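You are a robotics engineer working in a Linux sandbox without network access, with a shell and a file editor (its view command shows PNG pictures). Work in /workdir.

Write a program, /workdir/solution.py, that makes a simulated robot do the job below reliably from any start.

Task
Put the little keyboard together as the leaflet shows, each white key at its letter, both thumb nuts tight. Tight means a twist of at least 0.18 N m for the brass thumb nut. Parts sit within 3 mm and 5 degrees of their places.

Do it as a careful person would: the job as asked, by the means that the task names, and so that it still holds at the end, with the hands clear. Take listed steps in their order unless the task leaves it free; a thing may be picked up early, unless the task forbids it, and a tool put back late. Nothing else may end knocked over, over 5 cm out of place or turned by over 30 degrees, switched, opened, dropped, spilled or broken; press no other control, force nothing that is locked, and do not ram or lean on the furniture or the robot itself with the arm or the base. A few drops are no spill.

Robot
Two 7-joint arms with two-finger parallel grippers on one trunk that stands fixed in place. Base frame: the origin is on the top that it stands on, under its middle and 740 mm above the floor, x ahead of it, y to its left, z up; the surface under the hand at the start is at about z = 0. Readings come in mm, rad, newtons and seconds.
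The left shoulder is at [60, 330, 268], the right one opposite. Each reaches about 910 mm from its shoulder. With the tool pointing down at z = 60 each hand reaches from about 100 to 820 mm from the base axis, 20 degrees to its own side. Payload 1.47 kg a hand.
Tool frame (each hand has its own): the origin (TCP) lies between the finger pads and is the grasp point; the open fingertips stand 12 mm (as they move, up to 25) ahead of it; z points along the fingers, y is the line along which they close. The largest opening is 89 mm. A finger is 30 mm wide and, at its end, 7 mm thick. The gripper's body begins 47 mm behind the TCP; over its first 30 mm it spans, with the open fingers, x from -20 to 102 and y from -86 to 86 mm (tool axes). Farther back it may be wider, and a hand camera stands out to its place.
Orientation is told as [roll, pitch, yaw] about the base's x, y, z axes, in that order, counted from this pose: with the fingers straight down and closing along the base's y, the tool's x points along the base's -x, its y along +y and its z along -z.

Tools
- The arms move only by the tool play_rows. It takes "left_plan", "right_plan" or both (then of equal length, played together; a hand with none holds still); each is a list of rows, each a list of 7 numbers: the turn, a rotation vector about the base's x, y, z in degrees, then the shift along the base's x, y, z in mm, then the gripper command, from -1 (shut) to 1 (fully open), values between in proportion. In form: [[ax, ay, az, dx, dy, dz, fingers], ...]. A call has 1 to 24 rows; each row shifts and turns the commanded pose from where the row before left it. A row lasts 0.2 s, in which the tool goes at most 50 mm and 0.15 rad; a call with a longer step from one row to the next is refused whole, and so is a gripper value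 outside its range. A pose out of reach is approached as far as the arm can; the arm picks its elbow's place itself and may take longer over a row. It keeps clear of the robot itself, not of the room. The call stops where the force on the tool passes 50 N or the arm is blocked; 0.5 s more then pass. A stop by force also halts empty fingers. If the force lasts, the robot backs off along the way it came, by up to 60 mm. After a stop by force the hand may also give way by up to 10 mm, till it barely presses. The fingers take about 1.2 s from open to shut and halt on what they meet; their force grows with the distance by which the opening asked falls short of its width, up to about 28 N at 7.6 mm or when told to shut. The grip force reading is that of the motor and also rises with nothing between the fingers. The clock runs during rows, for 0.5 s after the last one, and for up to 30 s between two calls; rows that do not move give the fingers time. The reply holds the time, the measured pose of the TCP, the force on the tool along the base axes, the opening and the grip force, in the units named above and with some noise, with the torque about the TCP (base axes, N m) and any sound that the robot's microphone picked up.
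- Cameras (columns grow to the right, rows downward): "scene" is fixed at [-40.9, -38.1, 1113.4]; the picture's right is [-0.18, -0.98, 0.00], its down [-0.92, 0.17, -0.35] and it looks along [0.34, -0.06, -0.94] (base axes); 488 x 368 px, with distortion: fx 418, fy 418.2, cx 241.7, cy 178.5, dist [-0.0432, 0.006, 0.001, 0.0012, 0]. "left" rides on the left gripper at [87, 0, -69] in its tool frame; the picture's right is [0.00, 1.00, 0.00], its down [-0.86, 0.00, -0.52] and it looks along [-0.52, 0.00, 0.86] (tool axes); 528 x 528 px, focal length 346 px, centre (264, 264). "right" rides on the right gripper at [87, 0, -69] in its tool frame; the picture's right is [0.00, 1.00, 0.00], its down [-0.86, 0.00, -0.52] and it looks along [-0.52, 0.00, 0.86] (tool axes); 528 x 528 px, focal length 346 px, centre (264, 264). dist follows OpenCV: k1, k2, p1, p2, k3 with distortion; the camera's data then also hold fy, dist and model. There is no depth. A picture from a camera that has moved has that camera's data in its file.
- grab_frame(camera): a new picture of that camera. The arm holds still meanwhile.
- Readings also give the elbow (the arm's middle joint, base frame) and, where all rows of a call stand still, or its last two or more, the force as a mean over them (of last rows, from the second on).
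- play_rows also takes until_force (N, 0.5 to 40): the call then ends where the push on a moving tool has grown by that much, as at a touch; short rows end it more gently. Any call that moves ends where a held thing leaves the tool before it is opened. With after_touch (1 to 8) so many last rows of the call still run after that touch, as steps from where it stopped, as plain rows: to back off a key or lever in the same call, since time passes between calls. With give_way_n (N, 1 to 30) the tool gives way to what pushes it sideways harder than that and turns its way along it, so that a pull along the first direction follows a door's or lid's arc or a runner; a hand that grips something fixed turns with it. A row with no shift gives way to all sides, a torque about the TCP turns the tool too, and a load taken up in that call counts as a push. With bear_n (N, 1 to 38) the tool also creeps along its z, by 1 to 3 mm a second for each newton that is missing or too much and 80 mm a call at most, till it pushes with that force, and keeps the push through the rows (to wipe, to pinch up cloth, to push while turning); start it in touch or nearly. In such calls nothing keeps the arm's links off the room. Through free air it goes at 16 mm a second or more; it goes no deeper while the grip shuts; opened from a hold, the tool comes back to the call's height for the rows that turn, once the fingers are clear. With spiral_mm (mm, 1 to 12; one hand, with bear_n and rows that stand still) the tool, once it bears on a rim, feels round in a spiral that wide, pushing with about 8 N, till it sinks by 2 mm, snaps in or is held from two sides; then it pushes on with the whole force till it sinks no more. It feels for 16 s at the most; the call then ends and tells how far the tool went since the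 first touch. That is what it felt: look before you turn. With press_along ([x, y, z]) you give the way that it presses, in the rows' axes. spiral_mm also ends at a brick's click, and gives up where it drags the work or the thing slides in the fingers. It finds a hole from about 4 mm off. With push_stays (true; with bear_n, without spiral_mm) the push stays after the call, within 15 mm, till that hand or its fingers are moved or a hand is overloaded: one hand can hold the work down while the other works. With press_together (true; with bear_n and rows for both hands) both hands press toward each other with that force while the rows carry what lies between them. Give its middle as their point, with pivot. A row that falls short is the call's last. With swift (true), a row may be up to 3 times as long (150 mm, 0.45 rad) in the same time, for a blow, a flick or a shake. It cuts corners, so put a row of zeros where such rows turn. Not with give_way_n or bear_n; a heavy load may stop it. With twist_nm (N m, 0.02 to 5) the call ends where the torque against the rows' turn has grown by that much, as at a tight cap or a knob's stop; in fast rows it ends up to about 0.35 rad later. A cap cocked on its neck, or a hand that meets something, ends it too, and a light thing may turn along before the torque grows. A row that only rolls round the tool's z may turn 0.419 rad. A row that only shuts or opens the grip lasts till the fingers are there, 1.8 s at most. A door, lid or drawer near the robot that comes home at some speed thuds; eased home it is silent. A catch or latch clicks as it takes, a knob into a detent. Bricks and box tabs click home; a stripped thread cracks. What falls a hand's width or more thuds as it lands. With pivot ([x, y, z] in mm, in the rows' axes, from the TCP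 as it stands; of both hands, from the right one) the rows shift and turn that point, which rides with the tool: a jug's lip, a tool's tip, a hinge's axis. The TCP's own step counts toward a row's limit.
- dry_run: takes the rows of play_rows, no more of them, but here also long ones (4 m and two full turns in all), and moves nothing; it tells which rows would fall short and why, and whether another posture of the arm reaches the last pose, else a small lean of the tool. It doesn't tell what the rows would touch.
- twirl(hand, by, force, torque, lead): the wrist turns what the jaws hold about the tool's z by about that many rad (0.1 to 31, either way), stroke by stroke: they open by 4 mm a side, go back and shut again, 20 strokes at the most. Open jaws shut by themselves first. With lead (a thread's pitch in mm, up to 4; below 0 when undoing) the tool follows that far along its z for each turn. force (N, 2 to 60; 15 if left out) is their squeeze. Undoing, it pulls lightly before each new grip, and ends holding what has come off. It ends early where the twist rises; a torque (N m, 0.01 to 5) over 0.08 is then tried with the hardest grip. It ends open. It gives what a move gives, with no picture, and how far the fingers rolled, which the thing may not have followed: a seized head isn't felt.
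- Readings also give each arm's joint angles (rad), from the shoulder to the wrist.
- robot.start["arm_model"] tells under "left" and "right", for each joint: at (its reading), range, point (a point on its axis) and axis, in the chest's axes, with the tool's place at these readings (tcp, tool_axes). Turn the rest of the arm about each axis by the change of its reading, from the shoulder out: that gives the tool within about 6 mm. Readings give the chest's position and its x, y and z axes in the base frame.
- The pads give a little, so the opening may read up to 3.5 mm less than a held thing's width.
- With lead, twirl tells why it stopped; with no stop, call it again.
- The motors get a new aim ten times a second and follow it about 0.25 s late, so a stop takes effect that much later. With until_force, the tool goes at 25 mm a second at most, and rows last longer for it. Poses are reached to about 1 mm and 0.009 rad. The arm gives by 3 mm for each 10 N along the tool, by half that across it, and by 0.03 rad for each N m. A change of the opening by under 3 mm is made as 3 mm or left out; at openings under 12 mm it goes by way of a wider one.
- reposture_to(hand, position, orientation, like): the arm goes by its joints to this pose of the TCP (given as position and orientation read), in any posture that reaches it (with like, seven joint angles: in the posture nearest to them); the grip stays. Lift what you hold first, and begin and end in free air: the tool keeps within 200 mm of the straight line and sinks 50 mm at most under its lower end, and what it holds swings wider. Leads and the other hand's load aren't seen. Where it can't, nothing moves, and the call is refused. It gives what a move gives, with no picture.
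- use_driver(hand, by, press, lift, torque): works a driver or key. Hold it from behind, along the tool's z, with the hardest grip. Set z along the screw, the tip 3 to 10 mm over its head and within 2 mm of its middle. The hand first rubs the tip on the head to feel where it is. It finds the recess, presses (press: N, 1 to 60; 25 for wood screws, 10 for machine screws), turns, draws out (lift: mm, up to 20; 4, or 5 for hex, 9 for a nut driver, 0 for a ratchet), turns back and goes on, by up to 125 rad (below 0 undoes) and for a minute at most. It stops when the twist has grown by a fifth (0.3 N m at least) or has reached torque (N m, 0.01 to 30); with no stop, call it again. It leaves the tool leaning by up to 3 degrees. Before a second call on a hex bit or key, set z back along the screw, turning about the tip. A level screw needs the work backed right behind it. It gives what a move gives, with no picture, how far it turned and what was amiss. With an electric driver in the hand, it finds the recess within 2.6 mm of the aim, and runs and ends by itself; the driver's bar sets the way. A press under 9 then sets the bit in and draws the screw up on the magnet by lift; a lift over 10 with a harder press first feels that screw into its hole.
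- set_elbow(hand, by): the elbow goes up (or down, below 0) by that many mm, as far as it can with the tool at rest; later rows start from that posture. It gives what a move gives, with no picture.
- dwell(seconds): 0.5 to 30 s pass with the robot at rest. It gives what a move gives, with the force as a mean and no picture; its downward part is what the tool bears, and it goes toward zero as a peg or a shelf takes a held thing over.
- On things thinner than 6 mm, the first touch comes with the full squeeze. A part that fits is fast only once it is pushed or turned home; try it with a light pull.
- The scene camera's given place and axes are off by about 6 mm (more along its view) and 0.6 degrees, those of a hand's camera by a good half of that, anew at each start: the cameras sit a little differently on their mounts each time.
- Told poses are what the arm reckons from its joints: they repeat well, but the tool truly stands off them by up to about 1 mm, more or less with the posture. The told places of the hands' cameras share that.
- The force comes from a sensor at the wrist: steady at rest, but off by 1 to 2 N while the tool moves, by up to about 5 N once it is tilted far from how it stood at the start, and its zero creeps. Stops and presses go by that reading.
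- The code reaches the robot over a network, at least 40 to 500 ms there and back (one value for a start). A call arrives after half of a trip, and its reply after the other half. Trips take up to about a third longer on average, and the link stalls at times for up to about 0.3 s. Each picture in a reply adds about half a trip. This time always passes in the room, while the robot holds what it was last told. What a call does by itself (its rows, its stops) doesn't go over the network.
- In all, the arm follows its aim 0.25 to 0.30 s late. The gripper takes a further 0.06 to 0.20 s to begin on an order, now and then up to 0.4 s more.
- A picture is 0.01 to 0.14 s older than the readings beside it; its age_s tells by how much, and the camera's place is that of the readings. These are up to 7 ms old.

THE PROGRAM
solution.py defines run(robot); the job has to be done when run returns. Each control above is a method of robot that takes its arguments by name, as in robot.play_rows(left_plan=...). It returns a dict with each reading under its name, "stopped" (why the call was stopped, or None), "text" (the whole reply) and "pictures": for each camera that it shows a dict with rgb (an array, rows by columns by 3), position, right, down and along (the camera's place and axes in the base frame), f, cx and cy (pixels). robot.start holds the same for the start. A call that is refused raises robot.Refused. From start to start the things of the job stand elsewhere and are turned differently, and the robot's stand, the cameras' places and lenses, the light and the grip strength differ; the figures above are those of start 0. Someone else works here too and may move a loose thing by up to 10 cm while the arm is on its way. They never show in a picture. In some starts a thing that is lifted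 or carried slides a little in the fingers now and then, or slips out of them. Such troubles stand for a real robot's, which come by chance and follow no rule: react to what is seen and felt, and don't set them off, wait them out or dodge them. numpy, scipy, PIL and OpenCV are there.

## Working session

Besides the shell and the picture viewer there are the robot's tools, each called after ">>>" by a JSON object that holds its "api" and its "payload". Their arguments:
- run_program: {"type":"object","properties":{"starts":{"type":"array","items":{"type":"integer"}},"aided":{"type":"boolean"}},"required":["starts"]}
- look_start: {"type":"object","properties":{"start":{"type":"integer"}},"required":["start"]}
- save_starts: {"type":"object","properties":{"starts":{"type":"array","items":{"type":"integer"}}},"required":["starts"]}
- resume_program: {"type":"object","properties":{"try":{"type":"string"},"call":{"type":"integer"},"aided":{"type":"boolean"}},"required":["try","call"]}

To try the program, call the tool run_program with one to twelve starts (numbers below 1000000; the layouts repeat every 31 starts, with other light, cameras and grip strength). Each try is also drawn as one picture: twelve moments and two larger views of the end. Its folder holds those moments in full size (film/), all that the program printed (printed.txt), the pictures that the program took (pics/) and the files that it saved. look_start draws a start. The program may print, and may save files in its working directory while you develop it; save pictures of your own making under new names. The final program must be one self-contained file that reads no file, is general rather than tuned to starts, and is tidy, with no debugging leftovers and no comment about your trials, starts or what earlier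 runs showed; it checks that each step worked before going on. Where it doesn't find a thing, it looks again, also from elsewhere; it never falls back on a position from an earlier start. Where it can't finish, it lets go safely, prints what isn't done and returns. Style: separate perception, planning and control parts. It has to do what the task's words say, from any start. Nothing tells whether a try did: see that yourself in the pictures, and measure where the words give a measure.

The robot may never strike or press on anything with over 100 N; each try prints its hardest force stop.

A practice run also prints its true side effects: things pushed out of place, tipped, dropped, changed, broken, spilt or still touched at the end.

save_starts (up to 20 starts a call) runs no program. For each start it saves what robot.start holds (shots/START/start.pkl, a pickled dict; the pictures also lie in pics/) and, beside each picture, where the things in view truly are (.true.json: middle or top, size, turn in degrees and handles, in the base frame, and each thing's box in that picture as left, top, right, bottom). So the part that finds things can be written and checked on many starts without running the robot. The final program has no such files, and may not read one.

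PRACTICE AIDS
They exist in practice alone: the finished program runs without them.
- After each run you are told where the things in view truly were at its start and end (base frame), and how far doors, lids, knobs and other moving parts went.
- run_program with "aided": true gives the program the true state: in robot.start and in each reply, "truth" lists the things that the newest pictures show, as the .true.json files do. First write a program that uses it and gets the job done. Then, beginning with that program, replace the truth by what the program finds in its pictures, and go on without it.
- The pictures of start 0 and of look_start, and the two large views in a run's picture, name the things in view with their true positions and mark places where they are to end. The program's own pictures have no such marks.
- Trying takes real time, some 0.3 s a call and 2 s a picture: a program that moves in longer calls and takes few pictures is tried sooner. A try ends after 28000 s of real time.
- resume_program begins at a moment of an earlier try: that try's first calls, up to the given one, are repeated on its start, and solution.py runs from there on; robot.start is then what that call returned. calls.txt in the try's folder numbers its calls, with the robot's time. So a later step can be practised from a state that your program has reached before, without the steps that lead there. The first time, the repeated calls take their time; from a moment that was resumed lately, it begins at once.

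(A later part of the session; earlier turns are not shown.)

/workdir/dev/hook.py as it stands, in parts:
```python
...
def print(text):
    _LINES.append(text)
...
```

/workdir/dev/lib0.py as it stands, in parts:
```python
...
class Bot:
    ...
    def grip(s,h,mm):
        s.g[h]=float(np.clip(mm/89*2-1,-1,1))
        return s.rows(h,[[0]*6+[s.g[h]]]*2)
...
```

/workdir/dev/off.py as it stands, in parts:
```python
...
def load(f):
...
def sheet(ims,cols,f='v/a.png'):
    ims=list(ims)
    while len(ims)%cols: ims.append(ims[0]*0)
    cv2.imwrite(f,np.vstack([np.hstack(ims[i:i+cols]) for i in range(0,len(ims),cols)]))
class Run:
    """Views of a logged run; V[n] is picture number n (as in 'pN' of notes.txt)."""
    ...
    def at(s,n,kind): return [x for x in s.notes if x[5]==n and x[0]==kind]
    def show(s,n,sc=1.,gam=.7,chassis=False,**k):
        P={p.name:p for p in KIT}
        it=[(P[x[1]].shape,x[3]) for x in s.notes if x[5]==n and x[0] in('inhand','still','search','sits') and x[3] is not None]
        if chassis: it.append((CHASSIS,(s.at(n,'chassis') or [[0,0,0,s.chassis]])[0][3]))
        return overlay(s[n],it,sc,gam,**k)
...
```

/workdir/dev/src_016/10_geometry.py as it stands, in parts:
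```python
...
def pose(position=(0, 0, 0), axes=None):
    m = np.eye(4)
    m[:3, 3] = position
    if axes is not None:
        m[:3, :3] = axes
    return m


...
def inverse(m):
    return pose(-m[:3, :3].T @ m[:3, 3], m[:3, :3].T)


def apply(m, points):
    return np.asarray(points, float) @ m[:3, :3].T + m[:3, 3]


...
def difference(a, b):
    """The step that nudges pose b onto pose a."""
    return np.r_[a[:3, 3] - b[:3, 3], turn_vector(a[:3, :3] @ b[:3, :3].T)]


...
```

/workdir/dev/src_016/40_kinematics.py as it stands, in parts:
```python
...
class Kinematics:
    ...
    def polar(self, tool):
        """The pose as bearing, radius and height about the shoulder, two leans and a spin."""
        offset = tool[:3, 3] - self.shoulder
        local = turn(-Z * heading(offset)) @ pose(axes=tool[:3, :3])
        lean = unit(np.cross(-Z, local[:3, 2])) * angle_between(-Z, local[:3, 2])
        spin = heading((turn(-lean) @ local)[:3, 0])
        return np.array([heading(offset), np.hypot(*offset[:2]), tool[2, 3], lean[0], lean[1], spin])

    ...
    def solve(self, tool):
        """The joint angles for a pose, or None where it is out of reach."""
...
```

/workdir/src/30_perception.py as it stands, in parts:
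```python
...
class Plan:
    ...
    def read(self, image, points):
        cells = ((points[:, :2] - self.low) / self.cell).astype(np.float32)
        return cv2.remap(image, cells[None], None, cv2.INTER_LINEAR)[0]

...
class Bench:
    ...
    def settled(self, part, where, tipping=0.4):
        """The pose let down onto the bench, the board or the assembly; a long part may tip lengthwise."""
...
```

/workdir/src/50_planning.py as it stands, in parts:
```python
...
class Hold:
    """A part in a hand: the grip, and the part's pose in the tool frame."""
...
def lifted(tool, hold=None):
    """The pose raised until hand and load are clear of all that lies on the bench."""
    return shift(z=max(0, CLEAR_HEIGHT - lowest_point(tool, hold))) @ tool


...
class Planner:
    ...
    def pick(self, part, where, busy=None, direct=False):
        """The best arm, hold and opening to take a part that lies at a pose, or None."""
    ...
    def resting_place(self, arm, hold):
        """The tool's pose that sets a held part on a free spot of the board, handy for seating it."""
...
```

>>> {"api": "run_program", "payload": {"starts": [1124,1130,1136,1138,1140,1142,1143,1145], "aided": true}}

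```text
start 1124: the program ran to its end; ended at 1955 s after 1138 calls; force stops 0; side effects: none; picture: runs/020_start1124/film.png
truly, at the start (base frame, mm): keyboard chassis middle [445.0, 50.0, 40.0], turned -90.0 degrees; low c white key middle [501.0, 389.0, 20.0], turned -88.0 degrees; d white key middle [321.0, 333.0, 20.0], turned -92.0 degrees; e white key middle [501.0, 277.0, 20.0], turned -89.0 degrees; f white key middle [254.0, 488.0, 21.0], turned -133.0 degrees; g white key middle [321.0, 277.0, 20.0], turned -88.0 degrees; a white key middle [501.0, 333.0, 20.0], turned -92.0 degrees; b white key middle [321.0, 389.0, 20.0], turned -89.0 degrees; high c white key middle [441.0, 492.0, 20.0], turned 16.0 degrees; black key middle [523.0, -170.0, 26.0], turned -85.0 degrees; black key middle [493.0, -210.0, 26.0], turned -91.0 degrees; black key middle [472.0, -265.0, 26.0], turned -87.0 degrees; black key middle [493.0, -300.0, 26.0], turned -92.0 degrees; black key middle [539.0, -376.0, 26.0], turned 21.0 degrees; pitch wheel middle [300.0, -312.0, 36.0], turned -168.0 degrees; modulation wheel middle [206.0, -106.0, 25.0], turned -177.0 degrees
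truly, at the end (base frame, mm): keyboard chassis middle [445.0, 50.0, 40.0], turned -90.0 degrees; low c white key middle [447.0, 99.0, 38.0], turned -90.0 degrees; d white key middle [447.0, 75.0, 38.0], turned -90.0 degrees; e white key middle [447.0, 52.0, 38.0], turned -90.0 degrees; f white key middle [447.0, 28.0, 38.0], turned -90.0 degrees; g white key middle [447.0, 5.0, 38.0], turned -90.0 degrees; a white key middle [448.0, -20.0, 38.0], turned -90.0 degrees; b white key middle [447.0, -43.0, 38.0], turned -90.0 degrees; high c white key middle [447.0, -66.0, 38.0], turned -90.0 degrees; black key middle [471.0, -7.0, 44.0], turned -90.0 degrees; black key middle [471.0, -34.0, 44.0], turned -90.0 degrees; black key middle [471.0, 61.0, 44.0], turned -91.0 degrees; black key middle [471.0, 19.0, 44.0], turned -90.0 degrees; black key middle [471.0, 88.0, 44.0], turned -90.0 degrees; pitch wheel middle [405.0, 182.0, 53.0], turned -90.0 degrees; modulation wheel middle [405.0, 145.0, 53.0], turned 90.0 degrees
modulation wheel: it is nowhere to be seen
thumb nut 1: no hand can take it where it lies
ALL RECOVERED m m h h b0 b1 t t t t t t
Not in place: thumb nut 1, thumb nut 2
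calls 1138 pics 375 real 3124 cpu 282

start 1130: the program ran to its end; ended at 2098 s after 1048 calls; force stops 1, the hardest at 50 N; side effects: none; picture: runs/020_start1130/film.png
truly, at the start (base frame, mm): keyboard chassis middle [445.0, -150.0, 40.0], turned -90.0 degrees; low c white key middle [500.0, 189.0, 20.0], turned -88.0 degrees; d white key middle [320.0, 133.0, 20.0], turned -92.0 degrees; e white key middle [500.0, 77.0, 20.0], turned -89.0 degrees; f white key middle [279.0, 286.0, 20.0], turned -61.0 degrees; g white key middle [320.0, 77.0, 20.0], turned -88.0 degrees; a white key middle [500.0, 133.0, 20.0], turned -92.0 degrees; b white key middle [320.0, 189.0, 20.0], turned -89.0 degrees; high c white key middle [501.0, 309.0, 19.0], turned 23.0 degrees; black key middle [493.0, -365.0, 26.0], turned -88.0 degrees; black key middle [493.0, -410.0, 26.0], turned -91.0 degrees; black key middle [493.0, -455.0, 26.0], turned -89.0 degrees; black key middle [493.0, -500.0, 26.0], turned -92.0 degrees; black key middle [489.0, -587.0, 26.0], turned 143.0 degrees; pitch wheel middle [193.0, -435.0, 15.0], turned 167.0 degrees; modulation wheel middle [409.0, -590.0, 36.0], turned 59.0 degrees
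truly, at the end (base frame, mm): keyboard chassis middle [445.0, -150.0, 40.0], turned -90.0 degrees; low c white key middle [447.0, -102.0, 38.0], turned -90.0 degrees; d white key middle [447.0, -125.0, 38.0], turned -90.0 degrees; e white key middle [447.0, -148.0, 38.0], turned -90.0 degrees; f white key middle [448.0, -172.0, 38.0], turned -90.0 degrees; g white key middle [447.0, -195.0, 38.0], turned -90.0 degrees; a white key middle [447.0, -219.0, 38.0], turned -90.0 degrees; b white key middle [447.0, -242.0, 38.0], turned -90.0 degrees; high c white key middle [447.0, -267.0, 38.0], turned -90.0 degrees; black key middle [471.0, -234.0, 44.0], turned -90.0 degrees; black key middle [471.0, -180.0, 44.0], turned -90.0 degrees; black key middle [470.0, -139.0, 44.0], turned -90.0 degrees; black key middle [471.0, -207.0, 44.0], turned -90.0 degrees; black key middle [470.0, -111.0, 44.0], turned -90.0 degrees; pitch wheel middle [405.0, -19.0, 53.0], turned -90.0 degrees; modulation wheel middle [405.0, -54.0, 53.0], turned -90.0 degrees
hinge cover: it left the fingers
thumb nut 1: it left the fingers
thumb nut 1: no hand can take it where it lies
thumb nut 1: it does not sit in the fingers as it should
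ALL RECOVERED m m h h b1 b1 t t t t t t
Not in place: thumb nut 1, thumb nut 2
calls 1048 pics 293 real 3437 cpu 225

start 1136: the program ran to its end; ended at 2033 s after 1141 calls; force stops 0; side effects: none; picture: runs/020_start1136/film.png
truly, at the start (base frame, mm): keyboard chassis middle [445.0, -150.0, 40.0], turned -90.0 degrees; low c white key middle [501.0, 189.0, 20.0], turned -88.0 degrees; d white key middle [336.0, 147.0, 20.0], turned 88.0 degrees; e white key middle [501.0, 77.0, 20.0], turned -89.0 degrees; f white key middle [354.0, 282.0, 20.0], turned 145.0 degrees; g white key middle [321.0, 77.0, 20.0], turned -88.0 degrees; a white key middle [501.0, 133.0, 20.0], turned -92.0 degrees; b white key middle [321.0, 189.0, 20.0], turned -89.0 degrees; high c white key middle [523.0, 272.0, 20.0], turned -100.0 degrees; black key middle [493.0, -365.0, 26.0], turned -88.0 degrees; black key middle [493.0, -410.0, 26.0], turned -91.0 degrees; black key middle [493.0, -455.0, 26.0], turned -89.0 degrees; black key middle [493.0, -500.0, 26.0], turned -92.0 degrees; black key middle [524.0, -608.0, 15.0], turned 92.0 degrees; modulation wheel middle [342.0, -477.0, 36.0], turned 59.0 degrees; hinge cover middle [196.0, 7.0, 17.0], turned 173.0 degrees
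truly, at the end (base frame, mm): keyboard chassis middle [445.0, -150.0, 40.0], turned -90.0 degrees; low c white key middle [448.0, -102.0, 38.0], turned -90.0 degrees; d white key middle [447.0, -125.0, 38.0], turned -90.0 degrees; e white key middle [448.0, -149.0, 38.0], turned -90.0 degrees; f white key middle [447.0, -172.0, 38.0], turned -90.0 degrees; g white key middle [448.0, -196.0, 38.0], turned -90.0 degrees; a white key middle [448.0, -220.0, 38.0], turned -90.0 degrees; b white key middle [447.0, -242.0, 38.0], turned -90.0 degrees; high c white key middle [447.0, -266.0, 38.0], turned -90.0 degrees; black key middle [471.0, -235.0, 44.0], turned -90.0 degrees; black key middle [471.0, -207.0, 44.0], turned -90.0 degrees; black key middle [471.0, -139.0, 44.0], turned -90.0 degrees; black key middle [471.0, -180.0, 44.0], turned -90.0 degrees; black key middle [471.0, -112.0, 44.0], turned -90.0 degrees; pitch wheel middle [404.0, -19.0, 53.0], turned -90.0 degrees; modulation wheel middle [406.0, -55.0, 53.0], turned -90.0 degrees
thumb nut 1: no hand can take it where it lies
thumb nut 1: it is no longer where it was
thumb nut 1: the fingers did not get it
GAVE UP m m h h b1 b1 t t t t t
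Stopped: the thumb nut 1 could not be put in its place
Not in place: thumb nut 1, thumb nut 2
calls 1141 pics 362 real 3375 cpu 457

start 1138: the program ran to its end; ended at 1993 s after 1074 calls; force stops 0; side effects: none; picture: runs/020_start1138/film.png
truly, at the start (base frame, mm): keyboard chassis middle [445.0, 150.0, 40.0], turned -90.0 degrees; low c white key middle [501.0, 489.0, 20.0], turned -88.0 degrees; d white key middle [321.0, 433.0, 20.0], turned -92.0 degrees; e white key middle [501.0, 377.0, 20.0], turned -89.0 degrees; f white key middle [241.0, 583.0, 21.0], turned -141.0 degrees; g white key middle [321.0, 377.0, 20.0], turned -88.0 degrees; a white key middle [501.0, 433.0, 20.0], turned -92.0 degrees; b white key middle [321.0, 489.0, 20.0], turned -89.0 degrees; high c white key middle [534.0, 556.0, 20.0], turned 88.0 degrees; black key middle [509.0, -58.0, 26.0], turned -88.0 degrees; black key middle [493.0, -110.0, 26.0], turned -91.0 degrees; black key middle [493.0, -155.0, 26.0], turned -89.0 degrees; black key middle [493.0, -200.0, 26.0], turned -92.0 degrees; black key middle [511.0, -285.0, 26.0], turned 153.0 degrees; pitch wheel middle [334.0, -215.0, 36.0], turned -38.0 degrees; modulation wheel middle [233.0, -65.0, 36.0], turned -110.0 degrees
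truly, at the end (base frame, mm): keyboard chassis middle [445.0, 150.0, 40.0], turned -90.0 degrees; low c white key middle [447.0, 198.0, 38.0], turned -90.0 degrees; d white key middle [447.0, 175.0, 38.0], turned -90.0 degrees; e white key middle [448.0, 151.0, 38.0], turned -90.0 degrees; f white key middle [447.0, 128.0, 38.0], turned -90.0 degrees; g white key middle [448.0, 105.0, 38.0], turned -90.0 degrees; a white key middle [447.0, 81.0, 38.0], turned -90.0 degrees; b white key middle [447.0, 57.0, 38.0], turned -90.0 degrees; high c white key middle [448.0, 34.0, 38.0], turned -90.0 degrees; black key middle [472.0, 66.0, 44.0], turned -90.0 degrees; black key middle [471.0, 93.0, 44.0], turned -90.0 degrees; black key middle [471.0, 160.0, 44.0], turned -90.0 degrees; black key middle [471.0, 119.0, 44.0], turned -90.0 degrees; black key middle [471.0, 188.0, 44.0], turned -90.0 degrees; pitch wheel middle [405.0, 282.0, 53.0], turned -89.0 degrees; modulation wheel middle [406.0, 245.0, 53.0], turned -90.0 degrees
thumb nut 1: no hand can take it where it lies
ALL RECOVERED m m h h b0 b1 t t t t t t
Not in place: thumb nut 1, thumb nut 2
calls 1074 pics 334 real 3129 cpu 320

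start 1140: the program ran to its end; ended at 2402 s after 1077 calls; force stops 1, the hardest at 50 N; side effects: none; picture: runs/020_start1140/film.png
truly, at the start (base frame, mm): keyboard chassis middle [445.0, -150.0, 40.0], turned -90.0 degrees; low c white key middle [525.0, 188.0, 20.0], turned -93.0 degrees; d white key middle [321.0, 133.0, 20.0], turned -92.0 degrees; e white key middle [501.0, 77.0, 20.0], turned -89.0 degrees; f white key middle [322.0, 275.0, 20.0], turned 91.0 degrees; g white key middle [321.0, 77.0, 20.0], turned -88.0 degrees; a white key middle [501.0, 133.0, 20.0], turned -92.0 degrees; b white key middle [321.0, 189.0, 20.0], turned -89.0 degrees; high c white key middle [443.0, 298.0, 20.0], turned -174.0 degrees; black key middle [493.0, -365.0, 26.0], turned -88.0 degrees; black key middle [493.0, -410.0, 26.0], turned -91.0 degrees; black key middle [493.0, -455.0, 26.0], turned -89.0 degrees; black key middle [502.0, -485.0, 26.0], turned -94.0 degrees; black key middle [499.0, -564.0, 26.0], turned -88.0 degrees; modulation wheel middle [344.0, -475.0, 36.0], turned 76.0 degrees; hinge cover middle [233.0, -66.0, 20.0], turned 42.0 degrees
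truly, at the end (base frame, mm): keyboard chassis middle [445.0, -150.0, 40.0], turned -90.0 degrees; low c white key middle [447.0, -102.0, 38.0], turned -90.0 degrees; d white key middle [447.0, -126.0, 38.0], turned -90.0 degrees; e white key middle [447.0, -149.0, 38.0], turned -90.0 degrees; f white key middle [447.0, -172.0, 38.0], turned -90.0 degrees; g white key middle [447.0, -195.0, 38.0], turned -90.0 degrees; a white key middle [447.0, -220.0, 38.0], turned -90.0 degrees; b white key middle [447.0, -244.0, 38.0], turned -90.0 degrees; high c white key middle [446.0, -267.0, 38.0], turned -90.0 degrees; black key middle [471.0, -180.0, 44.0], turned -90.0 degrees; black key middle [471.0, -140.0, 44.0], turned -90.0 degrees; black key middle [470.0, -234.0, 44.0], turned -90.0 degrees; black key middle [471.0, -208.0, 44.0], turned -90.0 degrees; black key middle [471.0, -111.0, 44.0], turned -91.0 degrees; pitch wheel middle [405.0, -19.0, 53.0], turned 90.0 degrees; modulation wheel middle [405.0, -55.0, 53.0], turned 90.0 degrees
hinge cover: the fingers did not get it
thumb nut 1: the fingers did not get it
thumb nut 1: no hand can take it where it lies
GAVE UP m m h h b1 b1 t t t t t
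Stopped: the thumb nut 1 could not be put in its place
Not in place: thumb nut 1, thumb nut 2
calls 1077 pics 323 real 3950 cpu 487

start 1142: the program ran to its end; ended at 1730 s after 1009 calls; force stops 0; side effects: kb nut1 is still touched; picture: runs/020_start1142/film.png
truly, at the start (base frame, mm): keyboard chassis middle [445.0, 150.0, 40.0], turned -90.0 degrees; low c white key middle [500.0, 489.0, 20.0], turned -88.0 degrees; d white key middle [320.0, 433.0, 20.0], turned -92.0 degrees; e white key middle [500.0, 377.0, 20.0], turned -89.0 degrees; f white key middle [320.0, 545.0, 20.0], turned -91.0 degrees; g white key middle [320.0, 377.0, 20.0], turned -88.0 degrees; a white key middle [500.0, 433.0, 20.0], turned -92.0 degrees; b white key middle [320.0, 489.0, 20.0], turned -89.0 degrees; high c white key middle [512.0, 609.0, 18.0], turned 117.0 degrees; black key middle [493.0, -65.0, 26.0], turned -88.0 degrees; black key middle [493.0, -110.0, 26.0], turned -91.0 degrees; black key middle [493.0, -155.0, 26.0], turned -89.0 degrees; black key middle [493.0, -200.0, 26.0], turned -92.0 degrees; pitch wheel middle [313.0, -278.0, 36.0], turned 51.0 degrees; modulation wheel middle [270.0, -59.0, 36.0], turned -105.0 degrees; hinge cover middle [264.0, 208.0, 20.0], turned -84.0 degrees
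truly, at the end (base frame, mm): keyboard chassis middle [445.0, 150.0, 40.0], turned -90.0 degrees; low c white key middle [447.0, 199.0, 38.0], turned -90.0 degrees; d white key middle [447.0, 175.0, 38.0], turned -90.0 degrees; e white key middle [448.0, 151.0, 38.0], turned -90.0 degrees; f white key middle [448.0, 128.0, 38.0], turned -90.0 degrees; g white key middle [448.0, 105.0, 38.0], turned -90.0 degrees; a white key middle [447.0, 81.0, 38.0], turned -90.0 degrees; b white key middle [448.0, 58.0, 38.0], turned -90.0 degrees; high c white key middle [448.0, 34.0, 38.0], turned -90.0 degrees; black key middle [472.0, 161.0, 44.0], turned -90.0 degrees; black key middle [471.0, 92.0, 44.0], turned -90.0 degrees; black key middle [471.0, 120.0, 44.0], turned -90.0 degrees; black key middle [472.0, 189.0, 44.0], turned -90.0 degrees; black key middle [472.0, 67.0, 44.0], turned -90.0 degrees; pitch wheel middle [406.0, 282.0, 53.0], turned 90.0 degrees; modulation wheel middle [405.0, 245.0, 53.0], turned 90.0 degrees
thumb nut 1: the fingers did not get it
thumb nut 1: no hand can take it where it lies
thumb nut 1: the place is out of reach
GAVE UP m m h h b1 b1 t t t t t
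Stopped: the thumb nut 1 could not be put in its place
Clearing the hands: the place is out of reach
Not in place: thumb nut 1, thumb nut 2
calls 1009 pics 312 real 3222 cpu 370

start 1143: the program ran to its end; ended at 2038 s after 1105 calls; force stops 0; side effects: none; picture: runs/020_start1143/film.png
truly, at the start (base frame, mm): keyboard chassis middle [445.0, -50.0, 40.0], turned -90.0 degrees; low c white key middle [501.0, 289.0, 20.0], turned -88.0 degrees; d white key middle [321.0, 233.0, 20.0], turned -92.0 degrees; e white key middle [501.0, 177.0, 20.0], turned -89.0 degrees; f white key middle [321.0, 345.0, 20.0], turned -91.0 degrees; g white key middle [321.0, 177.0, 20.0], turned -88.0 degrees; a white key middle [501.0, 233.0, 20.0], turned -92.0 degrees; b white key middle [321.0, 289.0, 20.0], turned -89.0 degrees; high c white key middle [465.0, 403.0, 20.0], turned -20.0 degrees; black key middle [493.0, -265.0, 26.0], turned -88.0 degrees; black key middle [493.0, -310.0, 26.0], turned -91.0 degrees; black key middle [493.0, -355.0, 26.0], turned -89.0 degrees; black key middle [493.0, -400.0, 26.0], turned -92.0 degrees; black key middle [584.0, -438.0, 26.0], turned -23.0 degrees; modulation wheel middle [247.0, -435.0, 36.0], turned -115.0 degrees; hinge cover middle [185.0, 120.0, 9.0], turned 85.0 degrees
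truly, at the end (base frame, mm): keyboard chassis middle [445.0, -50.0, 40.0], turned -90.0 degrees; low c white key middle [447.0, -1.0, 38.0], turned -90.0 degrees; d white key middle [448.0, -25.0, 38.0], turned -90.0 degrees; e white key middle [448.0, -49.0, 38.0], turned -90.0 degrees; f white key middle [447.0, -72.0, 38.0], turned -90.0 degrees; g white key middle [448.0, -95.0, 38.0], turned -90.0 degrees; a white key middle [447.0, -120.0, 38.0], turned -90.0 degrees; b white key middle [448.0, -143.0, 38.0], turned -90.0 degrees; high c white key middle [447.0, -166.0, 38.0], turned -91.0 degrees; black key middle [471.0, -81.0, 44.0], turned -90.0 degrees; black key middle [471.0, -107.0, 44.0], turned -90.0 degrees; black key middle [472.0, -134.0, 44.0], turned -90.0 degrees; black key middle [471.0, -39.0, 44.0], turned -90.0 degrees; black key middle [470.0, -12.0, 44.0], turned -90.0 degrees; pitch wheel middle [405.0, 81.0, 53.0], turned -90.0 degrees; modulation wheel middle [405.0, 45.0, 53.0], turned -90.0 degrees
white key F: it is no longer where it was
modulation wheel: the place is out of reach
thumb nut 1: no hand can take it where it lies
thumb nut 1: it left the fingers
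thumb nut 1: the fingers did not get it
GAVE UP m m h h b0 b1 t t t t
Stopped: the thumb nut 1 could not be put in its place
Not in place: thumb nut 1, thumb nut 2
calls 1105 pics 325 real 3612 cpu 581

start 1145: the program ran to its end; ended at 1965 s after 1001 calls; force stops 0; side effects: none; picture: runs/020_start1145/film.png
truly, at the start (base frame, mm): keyboard chassis middle [445.0, 200.0, 40.0], turned -90.0 degrees; low c white key middle [501.0, 539.0, 20.0], turned -88.0 degrees; d white key middle [321.0, 483.0, 20.0], turned -92.0 degrees; e white key middle [501.0, 427.0, 20.0], turned -89.0 degrees; f white key middle [282.0, 593.0, 20.0], turned -79.0 degrees; g white key middle [321.0, 427.0, 20.0], turned -88.0 degrees; a white key middle [501.0, 483.0, 20.0], turned -92.0 degrees; b white key middle [321.0, 539.0, 20.0], turned -89.0 degrees; high c white key middle [496.0, 634.0, 20.0], turned 39.0 degrees; black key middle [478.0, 6.0, 26.0], turned 81.0 degrees; black key middle [493.0, -60.0, 26.0], turned -91.0 degrees; black key middle [558.0, -120.0, 26.0], turned -55.0 degrees; black key middle [444.0, -173.0, 26.0], turned -130.0 degrees; black key middle [560.0, -205.0, 26.0], turned -69.0 degrees; pitch wheel middle [322.0, -212.0, 36.0], turned 36.0 degrees; modulation wheel middle [303.0, 41.0, 36.0], turned 108.0 degrees
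truly, at the end (base frame, mm): keyboard chassis middle [445.0, 200.0, 40.0], turned -90.0 degrees; low c white key middle [447.0, 248.0, 38.0], turned -90.0 degrees; d white key middle [447.0, 224.0, 38.0], turned -90.0 degrees; e white key middle [448.0, 201.0, 38.0], turned -90.0 degrees; f white key middle [447.0, 178.0, 38.0], turned -90.0 degrees; g white key middle [448.0, 154.0, 38.0], turned -90.0 degrees; a white key middle [447.0, 131.0, 38.0], turned -90.0 degrees; b white key middle [448.0, 107.0, 38.0], turned -90.0 degrees; high c white key middle [447.0, 84.0, 38.0], turned -90.0 degrees; black key middle [471.0, 143.0, 44.0], turned -90.0 degrees; black key middle [470.0, 169.0, 44.0], turned -90.0 degrees; black key middle [470.0, 210.0, 44.0], turned -90.0 degrees; black key middle [470.0, 116.0, 44.0], turned -90.0 degrees; black key middle [471.0, 238.0, 44.0], turned -90.0 degrees; pitch wheel middle [406.0, 331.0, 53.0], turned 90.0 degrees; modulation wheel middle [406.0, 294.0, 53.0], turned 90.0 degrees
white key C': it left the fingers
black key 5: it left the fingers
hinge cover: it is no longer where it was
thumb nut 1: no hand can take it where it lies
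thumb nut 1: it left the fingers
thumb nut 1: it is no longer where it was
thumb nut 1: the fingers did not get it
GAVE UP m m h h b1 b0 t t
Stopped: the thumb nut 1 could not be put in its place
Not in place: thumb nut 1, thumb nut 2
calls 1001 pics 283 real 3597 cpu 617
```

```bash
cd /workdir; cat dev/t27.py; cat dev/off.py; for s in 1130 1140; do echo == $s; grep -n "stopped" runs/020_start$s/notes.txt | grep -v -i "touch" | head; done; tail -42 runs/020_start1142/notes.txt | cut -c1-150
```

```text
exec(open('dev/off.py').read())
import pickle
for a in sys.argv[2:]:
    st,log,N=pickle.load(open(glob.glob('runs/*'+a)[-1]+'/log.pkl','rb')); print('\n==',a,end=''); on=False; k=0
    for x in N:
        if x[0] in('chassis','calibrate') and x[2]>.3: ch=x[3]
        if sys.argv[1] not in str(x[1]): continue
        p=PART[x[1]]
        if x[0]=='DROP': on=True; k=0; print('\nDROP',end=' '); seen=None
        if not on or x[3] is None: continue
        l=inverse(ch)@x[3]; t=np.degrees(np.arccos(np.clip(l[2,:3]@(p.axis if p.axis is not None else Z),-1,1))); s='%s t%.0f'%(apply(l,p.shape.middle).round().astype(int).tolist(),t)
        if k>14: continue
        if x[0]=='search' and x[2]>.52 and seen is None: print('s%d %.2f %s'%(x[5],x[2],s),end='; '); seen=1
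        if x[0]=='still': print('p%d %.2f %s'%(x[5],x[2],s),end='; '); k+=1
        if x[0]=='grasp': print('G%.1f L%.1f'%(x[2],lean(x[3])),end='; '); k+=1
import os; os.environ['OPENBLAS_NUM_THREADS']='1'
import pickle,glob,sys,time
for _f in sorted(glob.glob('/workdir/src/*.py')): exec(compile(open(_f).read(),_f,'exec'))
note=lambda *a:None
np.set_printoptions(suppress=True,linewidth=200)
def load(f):
    o,truth,start=pickle.load(open(f,'rb')); cams={h:Camera() for h in('left','right')}; V=[]
    cf=f.replace('data.pkl','cal.pkl'); ch=None
    if os.path.exists(cf):
        ch,m=pickle.load(open(cf,'rb'))
        for h in m: cams[h].mount=m[h]
    for d in o:
        v=View(d['pic'],cams[d['hand']],d['tool'],d['opening']); v.tag=d['tag']; v.hand=d['hand']; v.truth=d['truth']; V.append(v)
    return V,cams,ch,truth,start
def overlay(v,items,sc=1.5,gam=.7,mask=True,around=None):
    im=cv2.resize((255*(v.image/255.)**gam).astype(np.uint8),None,fx=sc,fy=sc,interpolation=cv2.INTER_CUBIC)
    if mask: cv2.drawContours(im,cv2.findContours(cv2.resize(1-v.clear,None,fx=sc,fy=sc),0,1)[0],-1,(255,0,255),1)
    for sh,T in items:
        for p in Outline(v,sh,T).pixels: cv2.circle(im,tuple(np.round(((p+.5)*sc-.5)*4).astype(int).tolist()),3,(0,255,255),-1,cv2.LINE_AA,2)
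    if around is not None:
        c=(v.project(around[0])+.5)*sc-.5; im=cv2.getRectSubPix(im,(around[1],around[1]),tuple(map(float,c)))
    return np.ascontiguousarray(im[...,::-1])
def sheet(ims,cols,f='v/a.png'):
    ims=list(ims)
    while len(ims)%cols: ims.append(ims[0]*0)
    cv2.imwrite(f,np.vstack([np.hstack(ims[i:i+cols]) for i in range(0,len(ims),cols)]))
class Run:
    """Views of a logged run; V[n] is picture number n (as in 'pN' of notes.txt)."""
    def __init__(s,d):
        d=glob.glob('/workdir/runs/*'+str(d))[-1]; s.dir=d
        s.start,s.log,s.notes=pickle.load(open(d+'/log.pkl','rb')); s.cams={h:Camera() for h in('left','right')}; s.pics=[None]; last=s.start; s.cache={}
        for n in s.notes:
            if n[0]=='calibrate': s.cams[n[1]].mount=nudged(np.eye(4),n[4]); s.chassis=n[3]; s.ncal=n[5]
        k=int(d.split('start')[-1]); C=pickle.load(open('/workdir/dev/cal2.pkl','rb'))
        if '/011_' in d:
            s.chassis=C[k][0]
            for h in s.cams: s.cams[h].mount=C[k][1][h]
        for c,a,r in s.log:
            if isinstance(r,str): continue
            if 'left_position' in r: last=r
            for h,p in r['pictures'].items(): s.pics.append((h,p,last))
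        if hasattr(s,'ncal'):
            for h in s.cams: learn_colours(s.cams[h],[s[n] for n in range(1,s.ncal+1) if s.pics[n][0]==h],s.chassis)
    def __getitem__(s,n):
        if n not in s.cache:
            h,p,l=s.pics[n]; T=pose(l[h+'_position'],Rotation.from_euler('xyz',l[h+'_orientation']).as_matrix()@np.diag([-1,1,-1.]))
            v=s.cache[n]=View({**p,'rgb':cv2.imdecode(p['rgb'],-1)},s.cams[h],T,l[h+'_opening']); v.hand=h; v.n=n
        return s.cache[n]
    def at(s,n,kind): return [x for x in s.notes if x[5]==n and x[0]==kind]
    def show(s,n,sc=1.,gam=.7,chassis=False,**k):
        P={p.name:p for p in KIT}
        it=[(P[x[1]].shape,x[3]) for x in s.notes if x[5]==n and x[0] in('inhand','still','search','sits') and x[3] is not None]
        if chassis: it.append((CHASSIS,(s.at(n,'chassis') or [[0,0,0,s.chassis]])[0][3]))
        return overlay(s[n],it,sc,gam,**k)
KIT=kit(); PART={p.name:p for p in KIT}
def _bench(R,n):
    """Bench and planner as they stood after picture n."""
    b=Bench(); b.chassis=R.chassis; b.board=find_board([R[m] for m in range(1,R.ncal+1) if R[m].eye[2]>380]); P={p.name:p for p in b.parts}
    for x in R.notes:
        if x[5]>n: break
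        if x[0] in('search','still'): P[x[1]].pose=P[x[1]].last_seen=x[3] if x[2]>.5 else None
        if x[0]=='sits' and x[2]>.5: P[x[1]].seated=P[x[1]].seat; P[x[1]].pose=None
    for p in b.parts:
        if p.seated is not None: q=p
    if any(p.seated is not None for p in b.parts): b.set_seated(q,q.seat)
    b.by=P
    return b,Planner(b,[Kinematics(R.start,h) for h in('left','right')])
Run.bench=_bench
== 1130
74:  #152 stopped: stopped in row 1 (left hand): the force on the tool passed its limit a
103:  #220 stopped: stopped in row 11 (left hand): the force on the tool changed by as muc
122:  #266 stopped: stopped in row 14 (right hand): the force on the tool changed by as mu
162:  #344 stopped: stopped in row 14 (right hand): the force on the tool changed by as mu
231:  #556 stopped: stopped (right hand): the held thing left the tool; the commanded pose
267:  #657 stopped: stopped in row 4 (right hand): the force on the tool changed by as muc
268:  #658 stopped: stopped in row 5 (right hand): the force on the tool changed by as muc
269:  #659 stopped: stopped in row 2 (right hand): it sank and bears again, or is held fro
279:  #666 stopped: stopped in row 4 (right hand): the force on the tool changed by as muc
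280:  #667 stopped: stopped in row 4 (right hand): the force on the tool changed by as muc
== 1140
76:  #170 stopped: stopped in row 7 (right hand): the force on the tool changed by as muc
83:  #176 stopped: stopped in row 13 (right hand): the force on the tool changed by as mu
114:  #248 stopped: stopped in row 11 (left hand): the force on the tool changed by as muc
122:  #270 stopped: stopped in row 6 (right hand): the force on the tool changed by as muc
129:  #276 stopped: stopped in row 7 (right hand): the force on the tool changed by as muc
136:  #282 stopped: stopped in row 6 (right hand): the force on the tool changed by as muc
143:  #288 stopped: stopped in row 6 (right hand): the force on the tool changed by as muc
194:  #390 stopped: stopped in row 14 (right hand): the force on the tool changed by as mu
201:  #396 stopped: stopped in row 14 (right hand): the force on the tool changed by as mu
208:  #402 stopped: stopped in row 14 (right hand): the force on the tool changed by as mu
  #895 p284 still thumb nut 1 0.82 [287.7, 91.4, 18.9] yaw -142.1 tilt 0.0
  #897 p284 grasp thumb nut 1 25.60 [287.7, 90.9, 44.5] yaw -52.4 tilt 179.9
  #900 p284 DROP thumb nut 1 5.47 [443.9, 15.2, 107.6] yaw -89.8 tilt 0.2
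  #908 p286 search thumb nut 1 0.34 [597.2, 104.0, 20.0] yaw -63.7 tilt 87.8
  #914 p288 search thumb nut 1 0.55 [418.2, 11.5, 42.0] yaw 96.0 tilt 170.4
  #918 p290 search thumb nut 1 0.45 [417.7, 9.8, 42.8] yaw 124.8 tilt 147.8
  #922 p292 chassis  0.84 [444.6, 150.7, 11.1] yaw -90.0 tilt 0.0
  #938 p299 search thumb nut 1 0.24 [586.6, 105.7, 23.6] yaw -92.5 tilt 90.3
  #938 p299 search thumb nut 1 0.73 [418.7, 13.0, 37.3] yaw -11.1 tilt 61.6
  #942 p301 search thumb nut 1 0.78 [418.9, 12.8, 39.0] yaw -11.5 tilt 60.9
thumb nut 1: no hand can take it where it lies
  #947 p303 search thumb nut 1 0.83 [239.7, -123.4, 19.0] yaw -15.0 tilt 2.6
  #951 p304 still thumb nut 1 0.85 [240.0, -123.6, 18.9] yaw -10.9 tilt 0.0
  #953 p304 grasp thumb nut 1 26.00 [239.8, -123.5, 41.7] yaw 49.0 tilt 179.8
  #956 p305 inhand thumb nut 1 0.82 [239.4, -124.0, 107.0] yaw -11.0 tilt 0.2 d [-0.4, -0.1, 0.0] [0, 0, 0]
  #959 stopped: stopped in row 11 (right hand): the force on the tool changed by as mu
  #967 p307 search thumb nut 1 0.90 [288.5, 90.1, 19.8] yaw 8.1 tilt 4.2
  #971 p308 still thumb nut 1 0.80 [288.4, 90.2, 18.9] yaw 11.6 tilt 0.0
  #973 p308 grasp thumb nut 1 25.60 [288.6, 90.9, 44.5] yaw -48.4 tilt 179.8
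  #976 p308 DROP thumb nut 1 1.20 [500.9, 260.8, 108.1] yaw 59.9 tilt 0.2
  #984 p310 search thumb nut 1 0.78 [498.0, 252.3, 35.6] yaw -21.1 tilt 36.2
  #989 p311 still thumb nut 1 0.76 [497.6, 252.5, 34.8] yaw -20.3 tilt 35.4
  #991 p311 grasp thumb nut 1 25.20 [487.9, 252.9, 63.1] yaw 92.6 tilt 161.2
  #994 p312 inhand thumb nut 1 0.48 [500.0, 245.3, 104.1] yaw -18.8 tilt 39.3 d [-5.5, -0.0, 7.1] [0, 73, 0]
thumb nut 1: the place is out of reach
thumb nut 1: the place is out of reach
thumb nut 1: the place is out of reach
thumb nut 1: the place is out of reach
thumb nut 1: the place is out of reach
thumb nut 1: the place is out of reach
thumb nut 1: the place is out of reach
thumb nut 1: the place is out of reach
thumb nut 1: the place is out of reach
thumb nut 1: the place is out of reach
thumb nut 1: the place is out of reach
thumb nut 1: the place is out of reach
GAVE UP m m h h b1 b1 t t t t t
Stopped: the thumb nut 1 could not be put in its place
Clearing the hands: the place is out of reach
Clearing the hands: the place is out of reach
Clearing the hands: the place is out of reach
Not in place: thumb nut 1, thumb nut 2
```

```bash
cd /workdir; for s in 1130 1140; do echo == $s; n=$(grep -n "passed its limit" runs/020_start$s/notes.txt | cut -d: -f1); sed -n "$((n-7)),$((n+7))p" runs/020_start$s/notes.txt | cut -c1-150; done
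cat > /tmp/a.py <<'E'
exec(open('dev/off.py').read())
for s in ('020_start1130','020_start1140'):
    st,log,N=pickle.load(open(f'runs/{s}/log.pkl','rb'))
    for i,(c,a,r) in enumerate(log):
        if not isinstance(r,str) and 'passed its limit' in (r['stopped'] or ''):
            for j in range(i-3,i+2):
                c,a,r=log[j]
                if c=='grab_frame': continue
                h='left' if 'left_plan' in a or a.get('hand')=='left' else 'right'
                rows=np.array(a.get(h+'_plan',[[0]*7]))
                print(j+1,c,{k:v for k,v in a.items() if 'plan' not in k and k!='like'},len(rows),rows.sum(0).round(1)[:6],r[h+'_position'],r[h+'_contact_force'],r[h+'_opening'],(r['stopped'] or '')[:330])
E
python3 /tmp/a.py
```

```text
== 1130
  #142 p46 grasp white key G 12.50 [320.1, 79.3, 46.2] yaw 2.0 tilt 179.7
  #146 p47 inhand white key G 0.80 [447.0, -195.9, 107.8] yaw -90.2 tilt 1.1 d [0.8, -0.2, 0.3] [-1, 15, -2]
  #146 p47 chassis  0.87 [445.0, -150.1, 11.0] yaw -90.1 tilt 0.0
  #148 p48 inhand white key G 0.93 [447.0, -195.3, 69.4] yaw -90.2 tilt 0.3 d [-0.0, 0.0, 0.0] [-2, -1, 0]
  #148 p48 chassis  0.91 [444.7, -150.0, 11.1] yaw -90.1 tilt 0.0
  #150 p48 down white key G 0.00 [447.0, -194.7, 66.8] yaw -0.1 tilt 179.7 d [0.2, -0.6, 1.0] [3, -11, 3]
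  #151 p49 inhand white key G 0.90 [446.9, -196.5, 39.0] yaw -90.2 tilt 0.7 d [0.0, 0.0, -0.0] [-1, 0, 0]
  #152 stopped: stopped in row 1 (left hand): the force on the tool passed its limit a
  #156 p50 chassis  0.89 [444.8, -150.1, 11.0] yaw -90.1 tilt 0.0
  #156 p50 sits white key G 0.92 [446.9, -196.4, 38.7] yaw -90.1 tilt 0.2 d [0.6, -0.0, 0.5] [2, -1, 0]
  #160 p52 search white key A 0.91 [500.1, 132.6, 20.5] yaw -92.1 tilt 0.2
  #164 p53 still white key A 0.94 [499.9, 132.7, 20.0] yaw -92.1 tilt 0.0
  #166 p53 grasp white key A 12.50 [499.4, 131.4, 45.9] yaw -2.1 tilt 179.8
  #170 p54 inhand white key A 0.88 [446.4, -219.1, 108.9] yaw -90.3 tilt 0.1 d [-0.1, -0.2, 0.2] [-1, -3, -2]
  #170 p54 chassis  0.89 [444.7, -150.1, 11.1] yaw -90.1 tilt 0.0
== 1140
  #725 p215 search thumb nut 1 0.39 [605.5, -188.7, 12.8] yaw -68.0 tilt 94.3
  #731 p217 search thumb nut 1 0.27 [594.9, -39.7, 23.4] yaw -86.0 tilt 90.3
  #736 p219 chassis  0.85 [444.8, -150.2, 10.7] yaw -90.1 tilt 0.0
  #755 p227 search thumb nut 1 0.43 [443.1, 488.8, 12.5] yaw -62.6 tilt 86.3
  #755 p227 search thumb nut 1 0.81 [500.4, -19.0, 31.8] yaw 174.5 tilt 178.8
  #759 p229 search thumb nut 1 0.70 [500.0, -19.1, 32.6] yaw 168.6 tilt 178.1
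  #763 p230 still thumb nut 1 0.83 [500.2, -19.4, 33.4] yaw 175.3 tilt 180.0
  #765 stopped: stopped in row 1 (left hand): the force on the tool passed its limit a
  #765 p230 grasp thumb nut 1 0.00 [499.7, -19.9, 64.2] yaw -94.5 tilt 179.9
thumb nut 1: the fingers did not get it
  #773 p232 search thumb nut 1 0.73 [499.2, -19.3, 32.6] yaw 172.8 tilt 178.3
  #777 p233 still thumb nut 1 0.87 [499.4, -19.6, 33.4] yaw 173.6 tilt 180.0
  #779 p233 grasp thumb nut 1 12.70 [499.7, -19.7, 62.2] yaw -96.2 tilt 179.9
  #782 p234 inhand thumb nut 1 0.80 [499.7, -19.7, 108.3] yaw 173.8 tilt 179.9 d [0.4, 0.0, 0.0] [1, 0, 0]
  #785 p235 inhand thumb nut 1 0.78 [399.5, -4.1, 189.8] yaw -180.0 tilt 90.1 d [-0.2, -0.1, 0.0] [0, 0, 0]
149 play_rows {} 1 [ 0.2 -0.2 -0.  -0.8 -0.4 -5.7] [446.6, -194.8, 91.4] [0.2, -0.4, -0.2] 12.5 
150 play_rows {'until_force': 5.0} 14 [  0.   -0.1  -0.    0.1   0.2 -26.2] [447.0, -194.7, 66.8] [0.5, -0.1, 2.3] 12.5 
152 play_rows {} 2 [0. 0. 0. 0. 0. 0.] [446.2, -194.2, 64.2] [0.3, -0.1, 0.6] 17.3 stopped in row 1 (left hand): the force on the tool passed its limit at 50 N (the readings are from after the stop); the commanded pose is now the measured one
153 play_rows {} 2 [ 0.  0.  0.  0.  0. 15.] [446.3, -194.4, 79.3] [0.0, -0.2, -0.3] 17.3 
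762 play_rows {} 2 [ -0.1  -0.2  -0.2   0.   -0.3 -31.8] [501.6, -20.2, 94.2] [-0.5, 0.2, -0.7] 32.5 
764 play_rows {'until_force': 5.0} 8 [ -0.8  -1.6   6.9  -1.5   0.8 -31.4] [499.6, -19.8, 62.4] [-0.7, 0.1, -0.8] 32.5 
765 play_rows {} 2 [0. 0. 0. 0. 0. 0.] [499.7, -19.9, 64.2] [-0.6, 0.5, -0.2] 0.0 stopped in row 1 (left hand): the force on the tool passed its limit at 50 N (the readings are from after the stop); the commanded pose is now the measured one
766 play_rows {} 2 [0. 0. 0. 0. 0. 0.] [499.6, -20.3, 64.1] [-1.0, 0.1, -0.5] 31.9 
```

```bash
cd /workdir; python3 dev/t27.py "nut 1" 020_start1136 020_start1140 020_start1143 020_start1145 | awk '/^==/{if(l)print l; print; l=""; next}{l=$0}END{print l}' | cut -c1-520
cat > /tmp/a.py <<'E'
exec(open('dev/off.py').read())
R=Run('020_start1142'); b,P=R.bench(311); p=b.by['thumb nut 1']
print(apply(inverse(b.chassis)@p.pose,p.shape.middle))
a,h,o=P.pick(p,p.pose,P.arms[0]); print(P.arms.index(a),h.grip.along,h.grip.firm,h.width,a.polar(p.pose@inverse(h.pose)))
x=R.at(312,'inhand')[0]; T=R[312].tool; h.pose=inverse(T)@x[3]; p.pose=None
print('hand',R[312].hand,a.polar(T),a.solve(T))
r=P.resting_place(a,h); print(r)
t=b.settled(p,T@h.pose,0)@inverse(h.pose); print(a.polar(lifted(t,h)),a.solve(lifted(t,h)))
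E
python3 /tmp/a.py; cat src/40_kinematics.py; grep -n -B6 -A3 "out of reach" runs/020_start1143/notes.txt | cut -c1-140
```

```text
== 020_start1136
DROP s288 0.55 [150, 35, 52] t107; p312 0.00 [143, -20, 22] t179; p360 0.51 [140, -6, 27] t90; G0.0 L0.3; 
== 020_start1140
DROP s250 0.71 [-135, 10, 25] t18; p304 0.72 [142, 19, 21] t4; p318 0.83 [142, 5, 23] t5; G25.7 L0.8; 
== 020_start1143
DROP s275 0.74 [141, -16, 22] t4; p276 0.63 [141, -16, 23] t0; G25.5 L0.8; p295 0.66 [142, -33, 23] t0; G25.2 L0.8; p299 0.71 [142, -33, 23] t3; G25.2 L0.8; p303 0.72 [142, -34, 23] t0; p306 0.79 [142, -33, 23] t0; G25.2 L0.8; p325 0.77 [141, -51, 23] t0; 
== 020_start1145
DROP s226 0.69 [140, -15, 29] t18; p235 0.00 [140, -30, 23] t0; p247 0.64 [139, -30, 23] t4; p250 0.56 [141, -30, 23] t0; G25.7 L0.8; p254 0.52 [142, -31, 23] t0; G26.0 L0.8; p258 0.73 [142, -31, 24] t6; G25.2 L0.8; p262 0.72 [141, -32, 23] t0; G25.2 L0.8; p275 0.57 [141, -31, 23] t0; G25.7 L0.8; p279 0.67 [140, -33, 23] t0; p282 0.81 [142, -32, 24] t5; G25.7 L0.7; 
[-102.37936685   53.16287998   23.82069689]
0 [-0. -0. -1.] False 26.0 [ -0.19404357 437.8453153   63.49149657   0.6095752   -0.09820489   1.93466376]
hand right [ -0.17910995 435.83709896 138.93154736  -0.0634861   -0.32148307   1.81661607] [ 0.1717114  -0.14506243  0.          2.59995407  0.17960024  0.37069966  1.65209981]
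None
[ -0.17910995 435.83709896 145.37393067  -0.0634861   -0.32148307   1.81661607] [ 0.16980903 -0.16132004  0.          2.59379735  0.1714087   0.39298426  1.65935715]


# =============================================================================
# Planning
# =============================================================================

JOINT_RESERVE = np.array([0.15, 0.15, 0.15, 0.04, 0.15, 0.15, 0.2])
FINGERS_DOWN = pose(axes=np.diag([1.0, -1.0, -1.0]))


class Kinematics:
    """One arm's chain, solved with the elbow up in the plane of the shoulder."""

    def __init__(self, start, name):
        model, chest = start["arm_model"][name], np.array(start["chest position"], float)
        self.rest = np.array(model["at"])
        self.low, self.high = np.array(model["range"]).T
        self.points = np.array(model["point"]) + chest
        self.axes = unit(model["axis"])
        self.tool = pose(np.array(model["tcp"]) + chest, np.array(model["tool_axes"]).T)
        self.shoulder = self.points[0]
        self.side = np.sign(self.shoulder[1])
        self.spin_sign = -np.sign(self.axes[6] @ self.tool[:3, 2])

    def forward(self, joints):
        """The tool's pose and the Jacobian."""
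        chain, points, axes = np.eye(4), [], []
        for point, axis, angle in zip(self.points, self.axes, joints - self.rest):
            points.append(apply(chain, point))
            axes.append(chain[:3, :3] @ axis)
            link = turn(axis * angle)
            link[:3, 3] = point - link[:3, :3] @ point
            chain = chain @ link
        tool = chain @ self.tool
        return tool, np.c_[np.cross(axes, tool[:3, 3] - points), axes].T

    def polar(self, tool):
        """The pose as bearing, radius and height about the shoulder, two leans and a spin."""
        offset = tool[:3, 3] - self.shoulder
        local = turn(-Z * heading(offset)) @ pose(axes=tool[:3, :3])
        lean = unit(np.cross(-Z, local[:3, 2])) * angle_between(-Z, local[:3, 2])
        spin = heading((turn(-lean) @ local)[:3, 0])
        return np.array([heading(offset), np.hypot(*offset[:2]), tool[2, 3], lean[0], lean[1], spin])

    def from_polar(self, polar):
        bearing, radius, height, lean_x, lean_y, spin = polar
        return (shift(*self.shoulder[:2]) @ turn(Z * bearing) @ shift(radius, 0, height)
                @ turn((lean_x, lean_y, 0)) @ turn(Z * spin) @ FINGERS_DOWN)

    def solve(self, tool):
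        """The joint angles for a pose, or None where it is out of reach."""
        polar = self.polar(tool)
        if not (abs(polar[0]) < 2.0 and 90 < polar[1] < 800):
            return None
        joints = np.array([polar[0] * self.axes[0, 2], 0, 0, 2.0, 0, 1.1, polar[5] * self.spin_sign])
        free = [0, 1, 3, 4, 5, 6]
        scale = np.array([1, 1, 1, 300, 300, 300.0])
        for _ in range(40):
            reached, jacobian = self.forward(joints)
            error = difference(tool, reached) * scale
            if np.abs(error).max() < 0.2:
                joints[[4, 6]] = wrap(joints[[4, 6]])
                return joints if self.margin(joints) > 0 else None
            j = jacobian[:, free] * scale[:, None]
            step = np.linalg.solve(j.T @ j + 100 * np.eye(6), j.T @ error)
            joints[free] += step / max(1, np.abs(step).max() / 0.4)
        return None

    def margin(self, joints):
        """How far the joints stay from their ends, and elbow and wrist from being straight."""
        room = np.minimum(joints - self.low, self.high - joints) - JOINT_RESERVE
        return min(room.min(), joints[3] - 0.75, joints[5] - 0.3)

    def reaches(self, *tools):
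        return all(self.solve(tool) is not None for tool in tools)
193-  #433 p133 search modulation wheel 0.74 [516.2, 83.9, 44.7] yaw -92.9 tilt 61.5
194-  #437 p135 search modulation wheel 0.73 [517.1, 84.8, 43.0] yaw 85.1 tilt 59.7
195-  #441 p136 still modulation wheel 0.85 [517.1, 85.0, 42.5] yaw 86.2 tilt 61.6
196-  #443 p136 grasp modulation wheel 48.90 [515.5, 78.4, 63.2] yaw -93.7 tilt 161.9
197-  #446 p137 inhand modulation wheel 0.73 [515.7, 85.2, 118.0] yaw 85.5 tilt 61.7 d [0.2, -0.0, 0.0] [1, 1, 0]
198-  #448 p138 inhand modulation wheel 0.72 [399.5, -3.6, 188.2] yaw -94.7 tilt 131.4 d [-0.1, -0.0, 4.5] [0, 22, 0]
199:modulation wheel: the place is out of reach
200-  #463 p140 search modulation wheel 0.87 [449.0, 191.9, 26.4] yaw -63.3 tilt 90.0
201-  #467 p141 still modulation wheel 0.78 [448.9, 191.8, 26.0] yaw -72.4 tilt 90.0
202-  #469 p141 grasp modulation wheel 49.90 [449.6, 192.1, 44.5] yaw -26.4 tilt 179.7
```

```bash
cd /workdir; cat > /tmp/a.py <<'E'
exec(open('dev/off.py').read())
R=Run('020_start1142'); b,P=R.bench(311); p=b.by['thumb nut 1']
g=[x for x in R.notes if x[0]=='grasp'][-1][3]
c=sorted(((np.abs(difference(p.pose@s@gr.tool,g)*(1,1,1,30,30,30)).sum(),i,j) for i,s in enumerate(p.symmetries) for j,gr in enumerate(p.grips)))[0]
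print(c); h=Hold(p,p.grips[c[2]],p.symmetries[c[1]]); a=P.arms[1]; print(h.grip.along,h.grip.firm,h.pose.round(2))
x=R.at(312,'inhand')[0]; T=R[312].tool; h.pose=inverse(T)@x[3]; p.pose=None; print(h.pose.round(2))
print('hand',a.polar(T),a.solve(T))
r=P.resting_place(a,h); print(r)
t=b.settled(p,T@h.pose,0)@inverse(h.pose); print(a.polar(lifted(t,h)),a.solve(lifted(t,h)))
sheet([R.show(311,1),R.show(312,1)],2)
R=Run('020_start1143')
for j in range(445,458):
    c,a,r=R.log[j]
    if c!='grab_frame': print(j+1,c,{k:np.round(v,2) for k,v in a.items() if k in('position','orientation')},[k for k in a if 'plan' in k],a.get('hand'))
E
python3 /tmp/a.py
```

```text
(np.float64(1.8789473410198825), 10, 14)
[-0. -0. -1.] True [[-0.38  0.66 -0.64  8.65]
 [ 0.87  0.5   0.   -0.  ]
 [ 0.32 -0.56 -0.76 35.13]
 [ 0.    0.    0.    1.  ]]
[[-0.36  0.62 -0.7   2.68]
 [ 0.87  0.5  -0.   -0.01]
 [ 0.35 -0.6  -0.72 42.86]
 [ 0.    0.    0.    1.  ]]
hand [  0.93603458 723.22969388 138.93154736  -0.31662048  -0.08445899   0.70147154] None
None
[  0.93603458 723.22969388 145.37393067  -0.31662048  -0.08445899   0.70147154] None
447 reposture_to {'position': array([401.07,  17.46, 204.53]), 'orientation': array([0.11, 0.87, 1.66])} [] left
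449 play_rows {} ['right_plan'] None
450 play_rows {} ['right_plan'] None
451 reposture_to {'position': array([ 255.47, -501.24,  280.  ]), 'orientation': array([0.  , 0.  , 2.42])} [] right
452 play_rows {} ['left_plan'] None
453 reposture_to {'position': array([444.77, 193.13, 140.9 ]), 'orientation': array([0.  , 0.16, 2.88])} [] left
454 play_rows {} ['left_plan'] None
455 play_rows {} ['left_plan'] None
456 play_rows {} ['left_plan'] None
457 play_rows {} ['left_plan'] None
458 play_rows {} ['left_plan'] None
```

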